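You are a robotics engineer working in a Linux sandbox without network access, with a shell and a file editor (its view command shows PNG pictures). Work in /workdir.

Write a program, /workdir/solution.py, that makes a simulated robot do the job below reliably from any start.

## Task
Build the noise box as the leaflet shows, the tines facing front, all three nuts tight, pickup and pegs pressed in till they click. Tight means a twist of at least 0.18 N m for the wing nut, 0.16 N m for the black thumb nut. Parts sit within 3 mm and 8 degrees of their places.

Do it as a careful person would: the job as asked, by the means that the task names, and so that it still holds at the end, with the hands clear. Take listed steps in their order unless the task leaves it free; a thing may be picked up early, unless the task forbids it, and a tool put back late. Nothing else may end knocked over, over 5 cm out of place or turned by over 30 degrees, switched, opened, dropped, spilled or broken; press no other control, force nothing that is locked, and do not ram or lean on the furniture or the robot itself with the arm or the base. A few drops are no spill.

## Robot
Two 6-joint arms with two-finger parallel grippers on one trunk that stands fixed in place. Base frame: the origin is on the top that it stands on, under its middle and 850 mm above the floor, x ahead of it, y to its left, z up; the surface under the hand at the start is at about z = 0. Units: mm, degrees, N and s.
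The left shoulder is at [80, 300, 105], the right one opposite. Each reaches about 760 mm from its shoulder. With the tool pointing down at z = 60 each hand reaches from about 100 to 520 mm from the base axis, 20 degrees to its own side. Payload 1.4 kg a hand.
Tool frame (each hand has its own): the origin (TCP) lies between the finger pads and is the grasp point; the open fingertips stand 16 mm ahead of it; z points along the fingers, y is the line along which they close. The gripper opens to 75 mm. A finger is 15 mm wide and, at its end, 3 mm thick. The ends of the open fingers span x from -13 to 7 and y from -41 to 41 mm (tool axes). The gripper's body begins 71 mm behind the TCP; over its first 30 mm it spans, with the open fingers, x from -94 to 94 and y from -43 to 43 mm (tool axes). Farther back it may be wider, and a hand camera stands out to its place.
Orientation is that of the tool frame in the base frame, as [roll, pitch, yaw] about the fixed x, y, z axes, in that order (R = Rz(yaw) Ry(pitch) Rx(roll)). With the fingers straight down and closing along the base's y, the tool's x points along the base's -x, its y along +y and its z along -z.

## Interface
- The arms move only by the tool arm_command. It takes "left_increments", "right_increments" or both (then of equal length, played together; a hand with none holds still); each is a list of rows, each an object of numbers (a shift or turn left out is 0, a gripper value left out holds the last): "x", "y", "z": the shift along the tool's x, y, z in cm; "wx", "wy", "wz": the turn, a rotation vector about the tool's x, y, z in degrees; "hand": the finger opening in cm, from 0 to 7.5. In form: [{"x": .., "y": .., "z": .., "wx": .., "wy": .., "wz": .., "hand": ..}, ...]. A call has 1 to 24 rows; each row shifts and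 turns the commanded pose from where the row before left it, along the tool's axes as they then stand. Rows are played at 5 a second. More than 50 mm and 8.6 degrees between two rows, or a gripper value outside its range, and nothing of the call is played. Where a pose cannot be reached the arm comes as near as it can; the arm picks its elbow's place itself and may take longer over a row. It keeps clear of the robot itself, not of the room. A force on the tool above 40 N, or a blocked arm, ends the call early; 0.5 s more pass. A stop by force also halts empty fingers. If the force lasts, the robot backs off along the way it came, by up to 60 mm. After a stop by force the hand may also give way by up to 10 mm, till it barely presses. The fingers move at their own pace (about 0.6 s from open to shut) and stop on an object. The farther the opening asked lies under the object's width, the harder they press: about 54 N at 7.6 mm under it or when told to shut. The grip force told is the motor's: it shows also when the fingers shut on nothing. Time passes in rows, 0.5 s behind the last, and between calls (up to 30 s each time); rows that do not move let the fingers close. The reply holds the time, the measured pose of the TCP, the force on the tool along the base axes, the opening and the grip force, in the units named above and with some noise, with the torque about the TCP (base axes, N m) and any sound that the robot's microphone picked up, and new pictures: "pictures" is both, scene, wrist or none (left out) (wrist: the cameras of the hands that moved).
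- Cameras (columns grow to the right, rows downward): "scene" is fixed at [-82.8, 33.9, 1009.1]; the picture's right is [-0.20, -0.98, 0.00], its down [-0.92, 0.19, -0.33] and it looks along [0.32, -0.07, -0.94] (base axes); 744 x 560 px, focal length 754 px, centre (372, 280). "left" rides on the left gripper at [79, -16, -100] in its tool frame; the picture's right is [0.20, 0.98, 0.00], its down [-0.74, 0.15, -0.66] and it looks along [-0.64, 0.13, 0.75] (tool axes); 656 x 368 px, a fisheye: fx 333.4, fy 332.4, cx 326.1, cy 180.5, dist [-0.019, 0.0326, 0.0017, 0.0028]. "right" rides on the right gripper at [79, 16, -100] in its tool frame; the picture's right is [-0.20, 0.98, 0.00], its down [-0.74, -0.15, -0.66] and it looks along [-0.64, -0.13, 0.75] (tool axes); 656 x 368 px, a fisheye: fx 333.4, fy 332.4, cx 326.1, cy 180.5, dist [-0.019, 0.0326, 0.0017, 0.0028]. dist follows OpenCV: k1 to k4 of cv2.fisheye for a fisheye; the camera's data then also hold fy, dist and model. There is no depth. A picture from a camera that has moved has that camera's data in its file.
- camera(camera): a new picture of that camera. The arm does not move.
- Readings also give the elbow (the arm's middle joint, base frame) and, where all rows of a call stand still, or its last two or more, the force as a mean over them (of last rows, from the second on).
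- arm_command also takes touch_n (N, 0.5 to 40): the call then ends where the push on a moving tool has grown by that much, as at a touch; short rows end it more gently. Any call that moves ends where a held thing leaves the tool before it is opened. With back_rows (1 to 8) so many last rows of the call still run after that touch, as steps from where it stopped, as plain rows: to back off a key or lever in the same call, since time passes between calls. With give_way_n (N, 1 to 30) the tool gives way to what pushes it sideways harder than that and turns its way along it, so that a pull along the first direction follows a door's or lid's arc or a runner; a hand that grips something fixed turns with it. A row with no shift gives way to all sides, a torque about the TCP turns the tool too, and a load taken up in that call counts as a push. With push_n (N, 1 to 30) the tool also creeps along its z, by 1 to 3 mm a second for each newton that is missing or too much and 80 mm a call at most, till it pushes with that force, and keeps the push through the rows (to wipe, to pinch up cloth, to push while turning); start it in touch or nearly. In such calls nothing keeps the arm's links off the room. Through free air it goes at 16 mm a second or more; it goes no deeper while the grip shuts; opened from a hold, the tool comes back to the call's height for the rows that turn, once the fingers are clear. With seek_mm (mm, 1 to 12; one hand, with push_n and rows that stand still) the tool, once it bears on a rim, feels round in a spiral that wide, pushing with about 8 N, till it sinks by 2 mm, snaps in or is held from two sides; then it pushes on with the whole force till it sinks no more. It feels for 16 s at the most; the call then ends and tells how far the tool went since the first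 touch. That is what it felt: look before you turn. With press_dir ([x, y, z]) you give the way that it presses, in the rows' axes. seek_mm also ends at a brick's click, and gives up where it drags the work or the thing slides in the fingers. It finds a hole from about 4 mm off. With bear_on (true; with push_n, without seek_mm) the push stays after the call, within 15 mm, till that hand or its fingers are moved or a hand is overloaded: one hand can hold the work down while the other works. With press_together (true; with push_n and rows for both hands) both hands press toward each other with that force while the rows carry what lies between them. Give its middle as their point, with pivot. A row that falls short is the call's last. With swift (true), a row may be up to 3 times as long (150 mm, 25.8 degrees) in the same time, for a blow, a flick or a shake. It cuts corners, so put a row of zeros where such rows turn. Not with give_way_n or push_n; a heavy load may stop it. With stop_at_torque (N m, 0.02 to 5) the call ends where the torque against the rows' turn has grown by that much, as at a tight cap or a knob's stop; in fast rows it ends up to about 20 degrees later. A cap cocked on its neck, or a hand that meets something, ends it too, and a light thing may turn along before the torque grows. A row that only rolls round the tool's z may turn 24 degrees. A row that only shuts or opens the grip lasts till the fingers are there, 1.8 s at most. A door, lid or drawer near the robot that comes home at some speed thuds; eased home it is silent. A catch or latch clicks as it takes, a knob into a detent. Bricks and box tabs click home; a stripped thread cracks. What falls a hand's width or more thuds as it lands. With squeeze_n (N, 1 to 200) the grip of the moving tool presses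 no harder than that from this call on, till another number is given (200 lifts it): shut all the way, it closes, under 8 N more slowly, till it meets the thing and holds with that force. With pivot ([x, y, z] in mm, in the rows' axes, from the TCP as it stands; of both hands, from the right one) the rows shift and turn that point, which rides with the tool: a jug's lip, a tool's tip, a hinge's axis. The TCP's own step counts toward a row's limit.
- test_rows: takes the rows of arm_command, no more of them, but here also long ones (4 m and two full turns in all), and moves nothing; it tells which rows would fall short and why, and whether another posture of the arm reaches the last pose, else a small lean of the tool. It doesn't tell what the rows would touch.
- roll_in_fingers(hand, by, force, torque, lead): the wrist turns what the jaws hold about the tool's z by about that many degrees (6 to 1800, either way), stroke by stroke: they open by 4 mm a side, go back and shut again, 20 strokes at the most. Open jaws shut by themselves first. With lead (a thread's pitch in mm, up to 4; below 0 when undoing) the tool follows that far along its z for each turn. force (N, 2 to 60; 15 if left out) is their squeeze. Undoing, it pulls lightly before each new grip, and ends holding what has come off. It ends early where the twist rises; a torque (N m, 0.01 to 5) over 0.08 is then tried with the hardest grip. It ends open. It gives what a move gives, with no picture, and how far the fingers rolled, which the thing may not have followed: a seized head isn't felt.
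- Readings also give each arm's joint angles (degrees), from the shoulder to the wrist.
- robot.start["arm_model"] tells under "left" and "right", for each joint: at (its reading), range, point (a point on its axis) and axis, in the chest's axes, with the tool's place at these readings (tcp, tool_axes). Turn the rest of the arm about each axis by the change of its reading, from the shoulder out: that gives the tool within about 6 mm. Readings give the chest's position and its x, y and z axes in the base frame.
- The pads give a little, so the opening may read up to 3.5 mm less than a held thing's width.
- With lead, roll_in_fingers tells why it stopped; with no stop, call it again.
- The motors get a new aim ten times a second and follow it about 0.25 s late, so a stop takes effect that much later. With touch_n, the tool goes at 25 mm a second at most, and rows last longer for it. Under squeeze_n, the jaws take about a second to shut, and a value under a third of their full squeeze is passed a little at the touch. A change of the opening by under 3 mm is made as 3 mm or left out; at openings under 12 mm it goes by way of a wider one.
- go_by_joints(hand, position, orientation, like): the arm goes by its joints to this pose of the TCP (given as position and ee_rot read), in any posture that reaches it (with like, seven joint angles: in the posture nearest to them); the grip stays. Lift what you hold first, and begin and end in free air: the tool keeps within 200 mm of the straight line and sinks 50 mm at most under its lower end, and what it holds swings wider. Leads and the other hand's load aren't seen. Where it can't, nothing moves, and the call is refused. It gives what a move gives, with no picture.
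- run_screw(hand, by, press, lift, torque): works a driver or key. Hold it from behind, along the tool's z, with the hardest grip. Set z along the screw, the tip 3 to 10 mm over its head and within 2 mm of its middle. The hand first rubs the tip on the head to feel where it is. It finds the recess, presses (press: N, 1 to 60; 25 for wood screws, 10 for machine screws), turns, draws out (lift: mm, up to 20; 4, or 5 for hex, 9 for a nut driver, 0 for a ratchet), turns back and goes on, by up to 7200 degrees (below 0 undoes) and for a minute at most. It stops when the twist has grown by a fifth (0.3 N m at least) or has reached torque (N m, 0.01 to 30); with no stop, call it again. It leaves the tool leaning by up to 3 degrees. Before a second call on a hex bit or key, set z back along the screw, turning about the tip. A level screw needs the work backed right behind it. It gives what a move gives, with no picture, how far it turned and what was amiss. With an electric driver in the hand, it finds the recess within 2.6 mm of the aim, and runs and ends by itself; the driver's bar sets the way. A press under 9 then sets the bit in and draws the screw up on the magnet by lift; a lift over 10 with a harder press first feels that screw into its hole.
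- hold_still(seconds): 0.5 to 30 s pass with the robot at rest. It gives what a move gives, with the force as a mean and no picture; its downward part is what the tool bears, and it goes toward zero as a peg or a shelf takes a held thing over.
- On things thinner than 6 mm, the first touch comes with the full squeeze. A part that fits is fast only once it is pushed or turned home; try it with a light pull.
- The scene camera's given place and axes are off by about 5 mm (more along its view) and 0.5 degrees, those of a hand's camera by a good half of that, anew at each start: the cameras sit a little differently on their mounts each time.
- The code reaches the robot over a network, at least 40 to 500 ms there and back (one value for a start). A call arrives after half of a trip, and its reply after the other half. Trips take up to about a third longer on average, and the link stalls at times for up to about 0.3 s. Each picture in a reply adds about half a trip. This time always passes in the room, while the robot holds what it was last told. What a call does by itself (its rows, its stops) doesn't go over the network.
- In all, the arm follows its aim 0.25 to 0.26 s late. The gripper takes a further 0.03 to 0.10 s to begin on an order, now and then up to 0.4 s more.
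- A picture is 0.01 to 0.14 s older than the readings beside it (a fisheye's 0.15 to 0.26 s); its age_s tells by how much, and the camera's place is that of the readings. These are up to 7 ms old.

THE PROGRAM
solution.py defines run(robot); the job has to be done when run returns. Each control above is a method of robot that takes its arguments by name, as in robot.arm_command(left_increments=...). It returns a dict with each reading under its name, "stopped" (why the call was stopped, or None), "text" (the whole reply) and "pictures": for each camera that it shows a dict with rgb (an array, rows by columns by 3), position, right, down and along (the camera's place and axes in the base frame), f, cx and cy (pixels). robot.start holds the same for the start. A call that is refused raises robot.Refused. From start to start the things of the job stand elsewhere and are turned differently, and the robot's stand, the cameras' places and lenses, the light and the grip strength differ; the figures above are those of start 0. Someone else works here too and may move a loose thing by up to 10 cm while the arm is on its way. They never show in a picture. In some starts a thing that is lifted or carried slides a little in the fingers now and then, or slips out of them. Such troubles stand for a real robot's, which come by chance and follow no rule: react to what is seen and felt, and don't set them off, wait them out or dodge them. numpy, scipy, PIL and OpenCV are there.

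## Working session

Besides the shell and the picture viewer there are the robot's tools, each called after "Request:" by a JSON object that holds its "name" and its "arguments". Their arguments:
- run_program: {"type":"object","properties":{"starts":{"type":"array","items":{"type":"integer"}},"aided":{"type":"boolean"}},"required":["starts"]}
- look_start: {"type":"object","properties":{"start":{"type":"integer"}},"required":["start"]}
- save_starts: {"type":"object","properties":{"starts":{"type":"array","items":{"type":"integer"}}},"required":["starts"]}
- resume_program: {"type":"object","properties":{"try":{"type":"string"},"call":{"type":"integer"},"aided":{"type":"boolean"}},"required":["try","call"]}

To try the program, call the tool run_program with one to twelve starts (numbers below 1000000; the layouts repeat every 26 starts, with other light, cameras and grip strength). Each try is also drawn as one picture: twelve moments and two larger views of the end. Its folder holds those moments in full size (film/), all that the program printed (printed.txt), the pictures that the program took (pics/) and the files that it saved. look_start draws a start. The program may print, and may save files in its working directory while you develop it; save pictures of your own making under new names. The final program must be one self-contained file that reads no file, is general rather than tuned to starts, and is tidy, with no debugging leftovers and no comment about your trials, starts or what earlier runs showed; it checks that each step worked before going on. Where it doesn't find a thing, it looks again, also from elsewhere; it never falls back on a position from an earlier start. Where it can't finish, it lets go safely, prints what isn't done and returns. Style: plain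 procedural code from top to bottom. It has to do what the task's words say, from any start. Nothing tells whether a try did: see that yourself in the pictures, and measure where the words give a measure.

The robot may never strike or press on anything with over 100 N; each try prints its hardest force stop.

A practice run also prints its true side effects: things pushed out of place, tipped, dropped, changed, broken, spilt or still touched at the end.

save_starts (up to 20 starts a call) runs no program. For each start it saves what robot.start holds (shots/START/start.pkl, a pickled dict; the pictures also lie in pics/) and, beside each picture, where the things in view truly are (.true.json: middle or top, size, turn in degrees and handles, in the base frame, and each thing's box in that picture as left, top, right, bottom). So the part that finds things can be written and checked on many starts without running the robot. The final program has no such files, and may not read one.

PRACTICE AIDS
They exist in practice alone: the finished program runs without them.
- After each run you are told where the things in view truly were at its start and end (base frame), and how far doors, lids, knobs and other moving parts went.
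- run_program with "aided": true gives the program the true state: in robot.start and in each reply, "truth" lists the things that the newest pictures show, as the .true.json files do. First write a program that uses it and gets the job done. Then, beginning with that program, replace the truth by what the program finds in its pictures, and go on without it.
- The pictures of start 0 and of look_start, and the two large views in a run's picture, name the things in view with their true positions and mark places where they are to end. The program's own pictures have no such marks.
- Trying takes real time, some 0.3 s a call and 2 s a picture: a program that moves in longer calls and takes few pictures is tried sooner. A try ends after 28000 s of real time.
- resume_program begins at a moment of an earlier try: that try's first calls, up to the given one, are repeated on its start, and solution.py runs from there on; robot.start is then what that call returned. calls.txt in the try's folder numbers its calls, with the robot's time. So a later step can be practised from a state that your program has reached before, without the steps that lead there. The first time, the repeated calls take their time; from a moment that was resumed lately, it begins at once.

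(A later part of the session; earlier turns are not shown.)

```bash
cd /workdir && wc -l src/*.py && cat src/a_geometry.py src/b_shapes.py src/c_parts.py
```

```text
  168 src/a_geometry.py
   45 src/b_shapes.py
  129 src/c_parts.py
  155 src/d_vision.py
  117 src/e_belief.py
  141 src/f_motion.py
  201 src/g_planning.py
  166 src/h_finding.py
  109 src/i_seeing.py
  371 src/j_steps.py
   83 src/k_run.py
 1685 total
"""Builds the noise box with two soft arms, guided by the cameras on the hands.

Lengths are in mm and angles in degrees. A pose is a 4 x 4 matrix. "Read" poses are those that the motors report;
all other poses are true ones, from a model of the arms that is corrected with every picture.
"""
import itertools
import re

import cv2
import numpy as np
from scipy.linalg import block_diag
from scipy.spatial import ConvexHull
from scipy.spatial.distance import cdist
from scipy.spatial.transform import Rotation

# ---------------------------------------------------------------- poses

def rx(a):
    c, s = np.cos(np.radians(a)), np.sin(np.radians(a))
    return np.array([[1, 0, 0], [0, c, -s], [0, s, c]])


def ry(a):
    c, s = np.cos(np.radians(a)), np.sin(np.radians(a))
    return np.array([[c, 0, s], [0, 1, 0], [-s, 0, c]])


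def rz(a):
    c, s = np.cos(np.radians(a)), np.sin(np.radians(a))
    return np.array([[c, -s, 0], [s, c, 0], [0, 0, 1]])


def pose(R=np.eye(3), p=(0, 0, 0)):
    T = np.eye(4)
    T[:3, :3], T[:3, 3] = R, p
    return T


def shift(x, y, z):
    return pose(p=(x, y, z))


def inverse(T):
    return pose(T[:3, :3].T, -T[:3, :3].T @ T[:3, 3])


def place(T, points):
    return np.asarray(points) @ T[:3, :3].T + T[:3, 3]


def twist(v):
    """The pose of a shift v[:3] and a rotation vector v[3:]."""
    return pose(cv2.Rodrigues(np.radians(v[3:6]))[0], v[:3])


def untwist(T):
    return np.r_[T[:3, 3], Rotation.from_matrix(T[:3, :3]).as_rotvec(degrees=True)]


def gap(A, B):
    """The shift and turn from pose A to pose B, along the base axes."""
    return untwist(pose(B[:3, :3] @ A[:3, :3].T, B[:3, 3] - A[:3, 3]))


def yaw_of(T):
    return np.degrees(np.arctan2(T[1, 0], T[0, 0]))


def wrap(angle, period=360):
    return (angle + period / 2) % period - period / 2


def length(v):
    return np.linalg.norm(v, axis=-1)


# ---------------------------------------------------------------- arm kinematics

SIDE = {'left': 1.0, 'right': -1.0}
JOINT_LOW = np.array([-148.0, -88, 2, -88, 2, -118])
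JOINT_HIGH = np.array([173.0, 118, 175, 88, 178, 118])
JOINT_AXIS = (2, 1, 1, 1, 0, 2)
LINK_MASSES = ((1, 1.3, (0, 0, 132)), (2, 1.0, (122, 0, 50)), (3, 0.45, (10, 0, -50)), (4, 0.4, (0, 0, -15)),
               (5, 0.7, (-10, 0, -90)))


def link_poses(hand, q):
    """The poses of the six links and of the tool."""
    s = SIDE[hand]
    steps = (pose(rz(-s * q[0]), (60, 300 * s, 0)), pose(ry(q[1]), (20, 0, 105)), pose(ry(q[2] - 90), (0, 0, 264)),
             pose(ry(q[3] - 90), (245, 0, 60)), pose(rx(s * (q[4] - 90)), (0, 0, -74)), pose(rz(s * q[5])),
             pose(ry(180), (-44, 0, -166.2)))
    return np.array(list(itertools.accumulate(steps, np.matmul)))


def joint_axes(hand, links):
    s = SIDE[hand]
    return links[range(6), :3, JOINT_AXIS] * np.array([-s, 1, 1, 1, s, s])[:, None]


def jacobian(hand, links, point):
    """How a point that rides on the tool shifts, and the tool turns, for a degree of each joint."""
    axes = joint_axes(hand, links)
    return np.hstack([np.radians(np.cross(axes, point - links[:6, :3, 3])), axes]).T


def gravity_torques(hand, q):
    links = link_poses(hand, q)
    axes, torques = joint_axes(hand, links), np.zeros(6)
    for link, mass, centre in LINK_MASSES:
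        arm = place(links[link], centre) - links[:link + 1, :3, 3]
        torques[:link + 1] += (axes[:link + 1, 1] * arm[:, 0] - axes[:link + 1, 0] * arm[:, 1]) * mass * 0.00981
    return torques


def solve_joints(hand, T):
    """The joint angles at which the tool is read at T, elbow up; None beyond the arm's length."""
    s = SIDE[hand]
    wrist = T @ inverse(pose(ry(180), (-44, 0, -166.2)))
    x, y, z = wrist[:3, 3] - (60, 300 * s, 105)
    azimuth = np.degrees(np.arctan2(y, x))
    pitch, lean, roll = Rotation.from_matrix(rz(-azimuth) @ wrist[:3, :3]).as_euler('YXZ', degrees=True)
    out, up = np.hypot(x, y) - 20 + 74 * np.sin(np.radians(pitch)), z + 74 * np.cos(np.radians(pitch))
    span, forearm = np.hypot(out, up), np.hypot(245, 60)
    if not 60 < span < 264 + forearm - 4:
        return None
    shoulder = np.arctan2(out, up) - np.arccos((264 ** 2 + span ** 2 - forearm ** 2) / (2 * 264 * span))
    slope = np.degrees(np.arctan2(60, 245) - np.arctan2(up - 264 * np.cos(shoulder), out - 264 * np.sin(shoulder)))
    shoulder = np.degrees(shoulder)
    return np.array([-s * azimuth, shoulder, slope - shoulder + 90, pitch - slope + 90, 90 + s * lean, s * roll])


# ---------------------------------------------------------------- cameras

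def project(picture, points):
    """The pixels of points in the camera's frame."""
    x, y, z = np.moveaxis(points, -1, 0)
    if 'dist' in picture:
        r = np.hypot(x, y) + 1e-6
        angle, k = np.arctan2(r, z), picture['dist']
        a2 = np.minimum(angle * angle, 2.5)
        scale = angle * (1 + a2 * (k[0] + a2 * (k[1] + a2 * (k[2] + a2 * k[3])))) / r
    else:
        scale = 1 / np.maximum(z, 1e-3)
    return np.stack([picture['cx'] + picture['f'] * scale * x,
                     picture['cy'] + picture.get('fy', picture['f']) * scale * y], -1)


def rays(picture, pixels):
    """The directions of pixels in the camera's frame."""
    x = (pixels[..., 0] - picture['cx']) / picture['f']
    y = (pixels[..., 1] - picture['cy']) / picture.get('fy', picture['f'])
    r = np.hypot(x, y) + 1e-9
    angle = np.arctan(r)
    if 'dist' in picture:
        k = picture['dist']
        for _ in range(8):
            a2 = angle * angle
            angle = r / (1 + a2 * (k[0] + a2 * (k[1] + a2 * (k[2] + a2 * k[3]))))
    return np.stack([np.sin(angle) * x / r, np.sin(angle) * y / r, np.cos(angle)], -1)


def sample(image, pixels):
    """The image's values at an array of pixels (two axes of them); zero outside."""
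    pixels = pixels.astype(np.float32)
    return cv2.remap(image, pixels[..., 0], pixels[..., 1], cv2.INTER_LINEAR)


# ---------------------------------------------------------------- shapes

def block(x0, x1, y0, y1, z0, z1):
    return np.array(list(itertools.product((x0, x1), (y0, y1), (z0, z1))), float)


def ring(x, y, z, radius, count=24):
    a = np.arange(count) * 2 * np.pi / count
    return np.stack([x + radius * np.cos(a), y + radius * np.sin(a), np.full(count, float(z))], 1)


def turned(profile, x=0, y=0, count=24):
    """The corners of a turned body, from the (radius, height) pairs of its profile."""
    return np.vstack([ring(x, y, z, radius, count) for radius, z in profile])


def circle(x, y, z, radius):
    return ring(x, y, z, radius, 48)[np.arange(49) % 48]


def make_shape(solids, lines=(), facing=(0, 0, 1), step=0.5):
    """A thing made of convex solids, with lines drawn on faces that look one way, and points along all its edges."""
    planes, edges = [], []
    for corners in solids:
        hull = ConvexHull(corners)
        faces = hull.equations
        planes.append(faces[np.unique(faces.round(4), axis=0, return_index=True)[1]])
        for i, k in itertools.product(range(len(faces)), range(3)):
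            j = hull.neighbors[i, k]
            bend = faces[i, :3] @ faces[j, :3]
            if j > i and bend < 0.9999:
                edges.append(np.r_[corners[np.delete(hull.simplices[i], k)].ravel(), faces[i, :3], faces[j, :3],
                                   bend < 0.6])
    for line in lines:
        edges += [np.r_[a, b, facing, facing, 1] for a, b in zip(line, line[1:])]
    edges = np.array(edges)
    span = edges[:, 3:6] - edges[:, :3]
    counts = np.ceil(length(span) / step).astype(int)
    which = np.repeat(np.arange(len(edges)), counts)
    fraction = np.concatenate([(np.arange(n) + 0.5) / n for n in counts])
    return {'solids': solids, 'planes': planes, 'points': edges[which, :3] + fraction[:, None] * span[which],
            'steps': (span / counts[:, None])[which], 'face_a': edges[which, 6:9], 'face_b': edges[which, 9:12],
            'crease': edges[which, 12] > 0, 'rank': np.arange(len(which)) * 0.618034 % 1}


# ---------------------------------------------------------------- the kit and the room

# The box's frame lies on its top, with x to the right and y to the back. A part's frame lies under its middle.
BOX_TOP, STUD_TIP, POST_TIP = 43.0, 27.5, 67.0
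STUDS, POST, RECESS = ((-98, -12), (-38, -12)), (86, -28), (14, -30)
SOCKETS = {'red peg': -108, 'yellow peg': -74, 'green peg': -40, 'blue peg': -6, 'short spring': 52, 'long spring': 100}
SOCKET_ROW = 54
PEG_LENGTHS = {'red peg': 58, 'yellow peg': 74, 'green peg': 90, 'blue peg': 106, 'short spring': 60, 'long spring': 88}
STAND_HOLES = {'red peg': (-22, -44), 'green peg': (22, -44), 'blue peg': (-22, 0), 'short spring': (22, 0),
               'long spring': (-22, 44), 'yellow peg': (22, 44)}
TIPS = shift(1, 0, 16)
WING = ((7, 0.5), (15.6, 8.3), (15.9, 14), (13.1, 16.6), (9.3, 15.5), (5.7, 8.5))


def box_shape():
    bolts = [turned([(2.9, 0), (2.9, tip - 2.8), (1.7, tip)], *spot, 16)
             for spot, tip in zip((*STUDS, POST), (STUD_TIP, STUD_TIP, POST_TIP))]
    marks = [circle(x, SOCKET_ROW, 0, radius) for x in SOCKETS.values() for radius in ((5.6, 2.8), (6.6, 3.85))[x > 0]]
    return make_shape([block(-130, 130, -80, 80, -15, 0), block(-129.7, 129.7, -79.7, 79.7, -40, -15), *bolts],
                      [circle(*RECESS, 0, 17.17), *marks], step=1.0)


def round_shape(profile, hole, marks=(), count=32):
    rings = [(hole, profile[-1][1]), *marks]
    return make_shape([turned(profile, count=count)], [circle(0, 0, z, radius) for radius, z in rings])


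def bar_shape(width, height, extras=()):
    return make_shape([block(-43.8, 43.8, -width / 2, width / 2, 0, height), *extras],
                      [circle(x, 0, height, 3.35) for x in (-30, 30)])


def wing_nut_shape():
    wings = [np.array([(side * x, y, z) for x, z in WING for y in (-1.5, 1.5)]) for side in (1, -1)]
    return make_shape([turned([(6.9, 0), (6.6, 8.7)]), *wings], [circle(0, 0, 8.7, 3.1)])


def peg_shape(name):
    top = PEG_LENGTHS[name]
    if 'spring' in name:
        return make_shape([turned([(8.2, 12), (8.2, 19)]), turned([(7.8, 19), (7.8, top)]), turned([(3.5, 0), (3.5, 12)])])
    return make_shape([turned([(5.9, top - 15.7), (7.5, top - 14), (7.5, top - 2), (5.3, top + 0.2)]),
                       turned([(1.5, 25), (1.5, top - 15.7)], count=12), turned([(6.5, 12), (6.5, 22.7), (3.3, 25)]),
                       turned([(2.5, 0), (2.5, 12)], count=12)])


def finger_edges(opening):
    edge = np.array([(7.1, 22.9, -47.85), (7.35, 7.4, -11.4), (6.9, 2.8, 16), (6.9, 0, 16), (-4.9, 0, 15.9),
                     (-23.7, 0.4, -5.85), (-46.3, 2.1, -30.85)])
    return make_shape([], [(edge + (0, opening / 2, 0)) * (1, side, 1) for side in (1, -1)], (0, 0, -1))


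def gripper_shape(opening):
    knuckle = [(7.4, 0, -11), (7.4, 7.4, -11), (-28, 0, -11), (-28, 6, -11)]
    tip = [(7, 0, 16), (-5, 0, 16), (7, 3, 16), (-5, 3, 16)]
    root = [(7.4, 0, -71), (7.4, 26, -55), (7.4, 26, -71), (-85, 0, -71), (-85, 20, -71)]
    fingers = [(np.array(knuckle + end) + (0, opening / 2, 0)) * (1, side, 1) for end in (tip, root) for side in (1, -1)]
    return make_shape([*fingers, block(-94, -5, -60, 60, -101, -68)], step=50)


SHAPES = {
    'box': box_shape(),
    'stand': make_shape([block(-44, 44, -66, 66, 0, 18)], step=1.0),
    'leaflet': make_shape([np.array([(x, y, z) for x in (-210, 210) for y, z in ((0, 0), (148.5, 257), (297, 0))])], step=2.0),
    'bridge': bar_shape(19.6, 9.5),
    'comb': bar_shape(17.7, 8.8, [block(14 * k - 39.1, 14 * k - 30.9, 5 * k - 57.1, -8.8, 7.7, 8) for k in range(6)]),
    'left wing nut': wing_nut_shape(),
    'right wing nut': wing_nut_shape(),
    'pickup': round_shape([(16.8, 0), (17, 18.7), (15, 20.8)], 15),
    'black sleeve': round_shape([(7.25, 0), (7.25, 30)], 3.1),
    'large bell': round_shape([(28, 0), (28, 8.2), (26.9, 13), (23.7, 18.5), (17.1, 22.5), (7, 24.1)], 3.3, count=48),
    'white sleeve': round_shape([(7.25, 0), (7.25, 22)], 3.1),
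    'small bell': round_shape([(22, 0), (22, 8.9), (19.7, 12), (15.6, 16), (12.4, 18.5), (6.8, 20)], 3.3, [(22, 8.9)], 48),
    'thumb nut': round_shape([(11.7, 0), (11.7, 9.9)], 3.1),
    **{name: peg_shape(name) for name in PEG_LENGTHS},
}

# The colours of each thing; the first one is that of its first solid.
PAINTS = {
    'box': ('wood', 'walnut'), 'stand': ('wood', 'walnut'), 'leaflet': ('white', 'wood'), 'bridge': ('walnut',),
    'comb': ('red', 'white'), 'left wing nut': ('brass',), 'right wing nut': ('brass',), 'pickup': ('orange',),
    'black sleeve': ('black',), 'large bell': ('brass',), 'white sleeve': ('white',), 'small bell': ('brass',),
    'thumb nut': ('black',), 'short spring': ('brass', 'white'), 'long spring': ('brass', 'white'),
    **{colour + ' peg': (colour, 'brass') for colour in ('red', 'yellow', 'green', 'blue')},
}

# After what turn about its upright axis a thing looks the same again; those not named are round.
PERIODS = {'box': 360, 'stand': 180, 'leaflet': 360, 'bridge': 180, 'comb': 360, 'left wing nut': 180, 'right wing nut': 180}

# The ways in which a thing may rest on level ground.
RESTS = {name: [shift(0, 0, BOX_TOP if name == 'box' else 0)] for name in SHAPES}

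# Where each part ends in the box's frame, in the leaflet's order.
SEATS = {
    'bridge': (-68, -12, 0), 'comb': (-68, -12, 10), 'left wing nut': (*STUDS[0], 19), 'right wing nut': (*STUDS[1], 19),
    'pickup': (*RECESS, -10), 'black sleeve': (*POST, 0), 'large bell': (*POST, 9), 'white sleeve': (*POST, 33),
    'small bell': (*POST, 38), 'thumb nut': (*POST, 58), **{name: (x, SOCKET_ROW, -12) for name, x in SOCKETS.items()},
}

PRESSED = ('pickup', *SOCKETS)

# Where the fingertips hold each part, in its own frame, and how wide it is there.
GRIPS = {
    'bridge': ((0, 0, 3), 20), 'comb': ((-7, -19, 2.5), 56), 'left wing nut': ((0, 0, 2), 13.4),
    'right wing nut': ((0, 0, 2), 13.4), 'pickup': ((0, 0, 13.5), 33.6), 'black sleeve': ((0, 0, 14), 14),
    'large bell': ((0, 0, 3), 56), 'white sleeve': ((0, 0, 8), 14), 'small bell': ((0, 0, 3), 44),
    'thumb nut': ((0, 0, 3), 23.6), **{name: ((0, 0, top - 17), 15) for name, top in PEG_LENGTHS.items()},
}

# How far up inside a bell its hole begins.
CROWNS = {'large bell': 21, 'small bell': 17}

ROOM = make_shape([block(-300, 900, -520, -425, 0, 900), block(690, 800, -500, 800, 0, 900), block(430, 800, 350, 700, 0, 300),
                   turned([(55, 0), (55, 60)]), turned([(35, 0), (35, 900)])], step=100)

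things = {}
mounted = {}
racked = set(STAND_HOLES)
clicked = set()


def layout():
    """The pose of every thing that is known and is not in a hand."""
    if 'box' not in belief['rest']:
        return dict(things)
    box = landmark('box')
    return {'box': box, **things, **{name: box @ T for name, T in mounted.items()}}
```

```bash
cd /workdir && cat src/d_vision.py src/e_belief.py
```

```text
# ---------------------------------------------------------------- fitting shapes to pictures

# A tint is log(red / green), log(blue / green) and log brightness. Colours are ranges of tints less that of the table.
GREY = np.array([-0.08, 0.02, 4.67])
COLOURS = {
    'brass': ((0.1, -3, -2), (0.4, -0.5, 2)), 'orange': ((0.42, -3, -2), (0.8, -0.4, 2)),
    'red': ((0.55, -0.36, -2), (3, 0.2, 2)), 'yellow': ((0.05, -3, -0.6), (0.4, -0.9, 2)),
    'green': ((-3, -1, -2), (-0.25, 0.1, 2)), 'blue': ((-3, 0.25, -2), (-0.1, 3, 2)),
    'walnut': ((0.15, -0.38, -3), (0.45, -0.05, -0.3)), 'wood': ((0.08, -0.6, -0.7), (0.38, -0.17, 2)),
    'black': ((-0.13, -0.15, -5), (0.13, 0.15, -0.55)), 'white': ((-0.1, -0.17, 0.22), (0.12, 0.1, 5)),
}


def prepare(picture):
    """Adds a smoothed image, its tints and a field of edge directions (by the doubled angle) to a picture."""
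    image = cv2.GaussianBlur(np.asarray(picture['rgb'], np.float32), (0, 0), 0.6)
    gx, gy = cv2.Sobel(image, -1, 1, 0, scale=0.125), cv2.Sobel(image, -1, 0, 1, scale=0.125)
    xx, yy, xy = (gx * gx).sum(-1), (gy * gy).sum(-1), (gx * gy).sum(-1)
    power = np.sqrt(xx + yy + 1e-3)
    field = np.dstack([xx - yy, 2 * xy]) / (power * (power + 5))[..., None]
    tints = cv2.transform(np.log(image + 8), np.array([[1, -1, 0], [0, -1, 1], [1 / 3, 1 / 3, 1 / 3]]))
    return dict(picture, image=image, field=field, tints=tints, paints={})


def paint(picture, colours):
    """How surely each pixel has one of these colours, from 0 to 1."""
    if colours not in picture['paints']:
        tints = picture['tints'] - picture['table']
        inside = [(np.minimum(tints - low, high - tints) / (0.08, 0.1, 0.25)).min(-1) for low, high in map(COLOURS.get, colours)]
        picture['paints'][colours] = np.clip(np.max(inside, 0) + 0.5, 0, 1).astype(np.float32)
    return picture['paints'][colours]


def in_frame(picture, pixels):
    return ((pixels > 3) & (pixels < np.array(picture['image'].shape[1::-1]) - 4)).all(1)


def hidden(solids, eye, points, grow):
    """Which points lie behind one of the solids (each given by its planes), as seen from the eye."""
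    behind = np.zeros(len(points), bool)
    for planes in solids:
        start = planes[:, :3] @ eye + planes[:, 3] - grow
        change = (points - eye) @ planes[:, :3].T
        crossing = -start / np.where(np.abs(change) < 1e-9, 1e-9, change)
        enter = np.where(change < 0, crossing, 0).max(1)
        leave = np.where(change >= 0, crossing, 1).min(1)
        behind |= np.maximum(enter, 0) < np.minimum(leave, 1)
    return behind


def outline(picture, shape, X, blockers=(), spacing=3.0):
    """The edge points of a shape at pose X (camera frame) that should show, with their normals in the picture.

    Blockers are (shape, pose) pairs that may stand in the way. The normals of the rim point outward."""
    eye = inverse(X)[:3, 3]
    sight = eye - shape['points']
    front_a, front_b = (shape['face_a'] * sight).sum(1) > 0, (shape['face_b'] * sight).sum(1) > 0
    seen = length(np.cross(shape['steps'], sight)) / length(sight) ** 2 * picture['f']
    k = np.flatnonzero(((front_a != front_b) | (front_a & shape['crease'])) & (shape['rank'] < seen / spacing))
    pixels = project(picture, place(X, shape['points'][k]))
    whole, k = k, k[in_frame(picture, pixels)]
    framed, k = len(k), k[~hidden(shape['planes'], eye, shape['points'][k], -0.08)]
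    in_front = len(k)
    short = shape['points'] + 3 * sight / length(sight)[:, None]
    for other, Y in blockers:
        k = k[~hidden(other['planes'], inverse(Y)[:3, 3], place(inverse(Y) @ X, short[k]), 1.0)]
    points, steps = shape['points'][k], shape['steps'][k]
    outward = np.cross(steps, sight[k])
    outward *= np.where((outward * (shape['face_a'][k] + shape['face_b'][k])).sum(1) < 0, -1, 1)[:, None]
    pixels = project(picture, place(X, points))
    along = project(picture, place(X, points + 0.1 * steps)) - pixels
    normals = along[:, ::-1] * (1, -1) / (length(along)[:, None] + 1e-12)
    aside = project(picture, place(X, points + 0.1 * outward / length(outward)[:, None])) - pixels
    normals *= np.where((normals * aside).sum(1) < 0, -1, 1)[:, None]
    return {'points': points, 'pixels': pixels, 'normals': normals, 'rim': front_a[k] != front_b[k],
            'shown': framed / max(len(whole), 1) * len(k) / max(in_front, 1)}


def agreement(field, pixels, normals):
    """How well the picture's edges at these pixels run across these normals, from -1 to 1."""
    found = sample(field, pixels)
    x, y = normals[..., 0], normals[..., 1]
    return found[..., 0] * (x * x - y * y) + found[..., 1] * 2 * x * y


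def contrast(mask, pixels, edge, width):
    """How much more of a mask lies just inside the rim of an outline at these pixels than just outside it."""
    rim, normals = pixels[:, edge['rim']], width * edge['normals'][edge['rim']]
    return (sample(mask, rim - normals) - sample(mask, rim + normals)).mean(1) if len(normals) else np.zeros(len(pixels))


def scan(picture, shape, starts, axes, span, blockers=(), mask=None):
    """Tries the shape on a grid of shifts along two axes, around each of some poses; gives the best pose."""
    scale = picture['f'] / length(starts[0][:3, 3])
    step = max(1.5 / scale, span / 9)
    field = cv2.GaussianBlur(picture['field'], (0, 0), 0.4 * step * scale)
    mask = None if mask is None else cv2.GaussianBlur(mask, (0, 0), 0.5 * step * scale)
    steps = np.arange(-int(span / step), int(span / step) + 1) * step
    grid = np.array(list(itertools.product(steps, steps))) @ axes
    best, best_pose = -np.inf, starts[0]
    for X in starts:
        edge = outline(picture, shape, X, blockers)
        edge = {key: edge[key][::1 + len(edge['points']) // 200] for key in ('points', 'normals', 'rim')}
        if len(edge['points']) >= 8:
            pixels = project(picture, (place(X, edge['points']) + grid[:, None]).astype(np.float32))
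            scores = agreement(field, pixels, edge['normals']).mean(1) - 0.01 * length(grid) / (span + step)
            if mask is not None:
                scores += 0.5 * contrast(mask, pixels, edge, max(2, step * scale))
            if scores.max() > best:
                best, best_pose = scores.max(), shift(*grid[scores.argmax()]) @ X
    return best_pose


def nearest_edges(picture, pixels, normals, reach):
    """For each point, how far along its normal the likeliest edge lies, and how clear that edge is."""
    offsets = np.arange(-reach - 1.5, reach + 1.6, 0.5)
    line = pixels[:, None] + offsets[:, None] * normals[:, None]
    aside = (normals[:, ::-1] * (1, -1))[:, None]
    profile = sum(sample(picture['image'], line + k * aside) for k in (-1, 0, 1)) / 3
    slope = length(profile[:, 4:] - profile[:, :-4])
    before, middle, after = slope[:, :-2], slope[:, 1:-1], slope[:, 2:]
    clear = middle / (middle + 12) * (agreement(picture['field'], line[:, 3:-3], normals[:, None]) > 0.1)
    clear *= (middle >= before) & (middle > after)
    rows = np.arange(len(pixels))
    k = (clear * np.exp(-0.7 * (offsets[3:-3] / reach) ** 2)).argmax(1)
    a, b, c = before[rows, k], middle[rows, k], after[rows, k]
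    return offsets[3:-3][k] + 0.25 * np.clip((a - c) / np.minimum(a - 2 * b + c, -1e-3), -2, 2), clear[rows, k]


def fit(picture, shape, X, doubt, blockers=(), reaches=(6, 4, 2.5, 2)):
    """Moves a shape onto the picture's edges, as far as the covariance of its pose (in its own frame) allows.

    Gives the pose, what the picture alone tells about it (an information matrix), and the share of its edges found."""
    prior = np.linalg.inv(block_diag(doubt, 0.25 ** 2))
    v, start = np.zeros(7), X
    for reach in reaches:
        edge = outline(picture, shape, X, blockers)
        points, pixels, normals = edge['points'], edge['pixels'], edge['normals']
        if len(points) < 12:
            return {'pose': X, 'information': np.zeros((6, 6)), 'share': 0.0, 'edge': edge}
        offsets, clear = nearest_edges(picture, pixels, normals, reach)
        push = np.stack([((project(picture, place(X, points + 0.01 * e)) - pixels) * normals).sum(1) / 0.01
                         for e in np.eye(3)], 1)
        J = np.c_[push, np.radians(np.cross(points, push)), edge['rim']]
        offsets += J[:, :6] @ v[:6]
        for width in np.maximum(reach / np.array([1.5, 2.5, 4]), 0.6):
            weights = (clear > 0.3) * clear / (1 + ((offsets - J @ v) / width) ** 2) ** 2 / width ** 2
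            information = J.T @ (J * weights[:, None])
            v = np.linalg.solve(information + prior, J.T @ (weights * offsets))
        X = start @ twist(v)
    found = (clear > 0.3) & (np.abs(offsets - J @ v) < 1)
    information = information[:6, :6] - np.outer(information[6, :6], information[6, :6]) / (information + prior)[6, 6]
    return {'pose': X, 'information': information, 'share': found.mean(), 'edge': dict(edge, found=found)}


# ---------------------------------------------------------------- where the hands truly are

# The belief is a Kalman filter. For each arm it holds the joints' offsets, their give under gravity, the camera's
# seat, the lean of the arm's base and a passing error of each joint; then x, y, z and yaw of the box and of one part.
ARM_MEAN = np.r_[np.zeros(6), 0.07, 0.07, 1.0, 1.0, np.zeros(14)]
PASSING = np.array([0.06, 0.05, 0.06, 0.08, 0.08, 0.08])
ARM_SPREAD = np.r_[np.full(6, 2.0), 0.1, 0.1, 1.0, 1.0, 2.5, 2.5, 5, 0.35, 0.35, 0.35, 0.5, 0.5, PASSING]
SLOT = {'left': np.arange(24), 'right': np.arange(24, 48), 'box': np.arange(48, 52), 'part': np.arange(52, 56)}
BACKLASH = np.array([0.14, 0, 0, 0.03, 0.04, 0.02])

belief = {}
arms = {}
session = {}


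def true_tool(hand, q=None, mean=None):
    """The tool's true pose at the joint readings q (by default the present ones)."""
    x = (belief['mean'] if mean is None else mean)[SLOT[hand]]
    q = arms[hand]['q'] if q is None else q
    give = np.r_[0, x[6:10], 0] * gravity_torques(hand, q)
    base = shift(60, 300 * SIDE[hand], 0)
    lean = base @ pose(rx(x[16]) @ ry(x[17])) @ inverse(base)
    return lean @ link_poses(hand, q + x[:6] + give + x[18:24] + arms[hand]['slack'])[-1]


def camera_seat(hand, mean=None):
    return arms[hand]['seat'] @ twist((belief['mean'] if mean is None else mean)[SLOT[hand]][10:16])


def true_camera(hand, mean=None):
    return true_tool(hand, None, mean) @ camera_seat(hand, mean)


def landmark(slot, mean=None):
    x, y, z, yaw = (belief['mean'] if mean is None else mean)[SLOT[slot]]
    return pose(rz(yaw), (x, y, z)) @ belief['rest'][slot]


def set_landmark(slot, T, spread):
    """Starts a landmark afresh at pose T."""
    k = SLOT[slot]
    belief['mean'][k], belief['rest'][slot] = (T[0, 3], T[1, 3], 0, 0), shift(-T[0, 3], -T[1, 3], 0) @ T
    belief['cov'][k, :], belief['cov'][:, k] = 0, 0
    belief['cov'][k, k] = np.square(spread)


def slopes(predict, mean, indices):
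    """A predicted pose, and how it changes (in its own frame) with the belief."""
    X, H = predict(mean), np.zeros((6, len(mean)))
    for k in indices:
        H[:, k] = untwist(inverse(X) @ predict(mean + 0.01 * (np.arange(len(mean)) == k))) / 0.01
    return X, H


def learn(predict, indices, found):
    """Corrects the belief with a pose that was found in a picture."""
    prior, mean = np.linalg.inv(belief['cov']), belief['mean']
    for _ in range(3):
        X, H = slopes(predict, mean, indices)
        pull = H.T @ found['information']
        cov = np.linalg.inv(prior + pull @ H)
        mean = mean + cov @ (pull @ untwist(inverse(X) @ found['pose']) + prior @ (belief['mean'] - mean))
    belief.update(mean=mean, cov=(cov + cov.T) / 2)


def joints_for(hand, T):
    """The joint readings at which the tool truly stands at T; None where the arm does not get there."""
    aim = T
    for _ in range(3):
        q = solve_joints(hand, aim)
        if q is None:
            return None
        aim = aim @ inverse(true_tool(hand, q)) @ T
    return q if (q > JOINT_LOW + 3).all() and (q < JOINT_HIGH - 3).all() else None


def read_joints(hand, reply):
    T = pose(Rotation.from_euler('xyz', reply[hand + '_ee_rot'], degrees=True).as_matrix(), reply[hand + '_position'])
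    q = np.array(reply[hand + '_joint angles'], float)[[0, 1, 3, 4, 5, 6]]
    links = link_poses(hand, q)
    weights = np.repeat([0.3, 0.9], 3)
    J = jacobian(hand, links, links[6, :3, 3]) * weights[:, None]
    return q + np.linalg.solve(J.T @ J + np.eye(6), J.T @ (gap(links[6], T) * weights)), T


def note(reply):
    """Takes over the readings of a reply."""
    for hand, arm in arms.items():
        q = read_joints(hand, reply)[0]
        moved = q - arm['q']
        arm.update(q=q, opening=reply[hand + '_opening'], slack=np.clip(arm['slack'] - moved, -BACKLASH, BACKLASH))
        keep, k = np.exp(-length(moved) / 20), SLOT[hand][18:]
        belief['mean'][k] *= keep
        belief['cov'][k, :] *= keep
        belief['cov'][:, k] *= keep
        belief['cov'][k, k] += (1 - keep ** 2) * PASSING ** 2
    session['reply'] = reply
    session['clicks'] += bool(re.search('heard:.*(snap|click)', reply.get('text', '')))
    return reply


def given_pose(picture):
    U, _, V = np.linalg.svd(np.array([picture['right'], picture['down'], picture['along']], float).T)
    return pose(U @ V, picture['position'])


def begin(robot):
    session.update(robot=robot, clicks=0, tried=[], scene=given_pose(robot.start['pictures']['scene']))
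    belief.update(mean=np.r_[ARM_MEAN, ARM_MEAN, np.zeros(8)], rest={},
                  cov=np.diag(np.r_[ARM_SPREAD, ARM_SPREAD, np.ones(8)] ** 2))
    for hand in SIDE:
        q, T = read_joints(hand, robot.start)
        arms[hand] = {'q': q, 'aim': q, 'slack': np.zeros(6), 'stick': np.zeros((2, 6)), 'load': None,
                      'seat': inverse(T) @ given_pose(robot.start['pictures'][hand])}
    note(robot.start)
```

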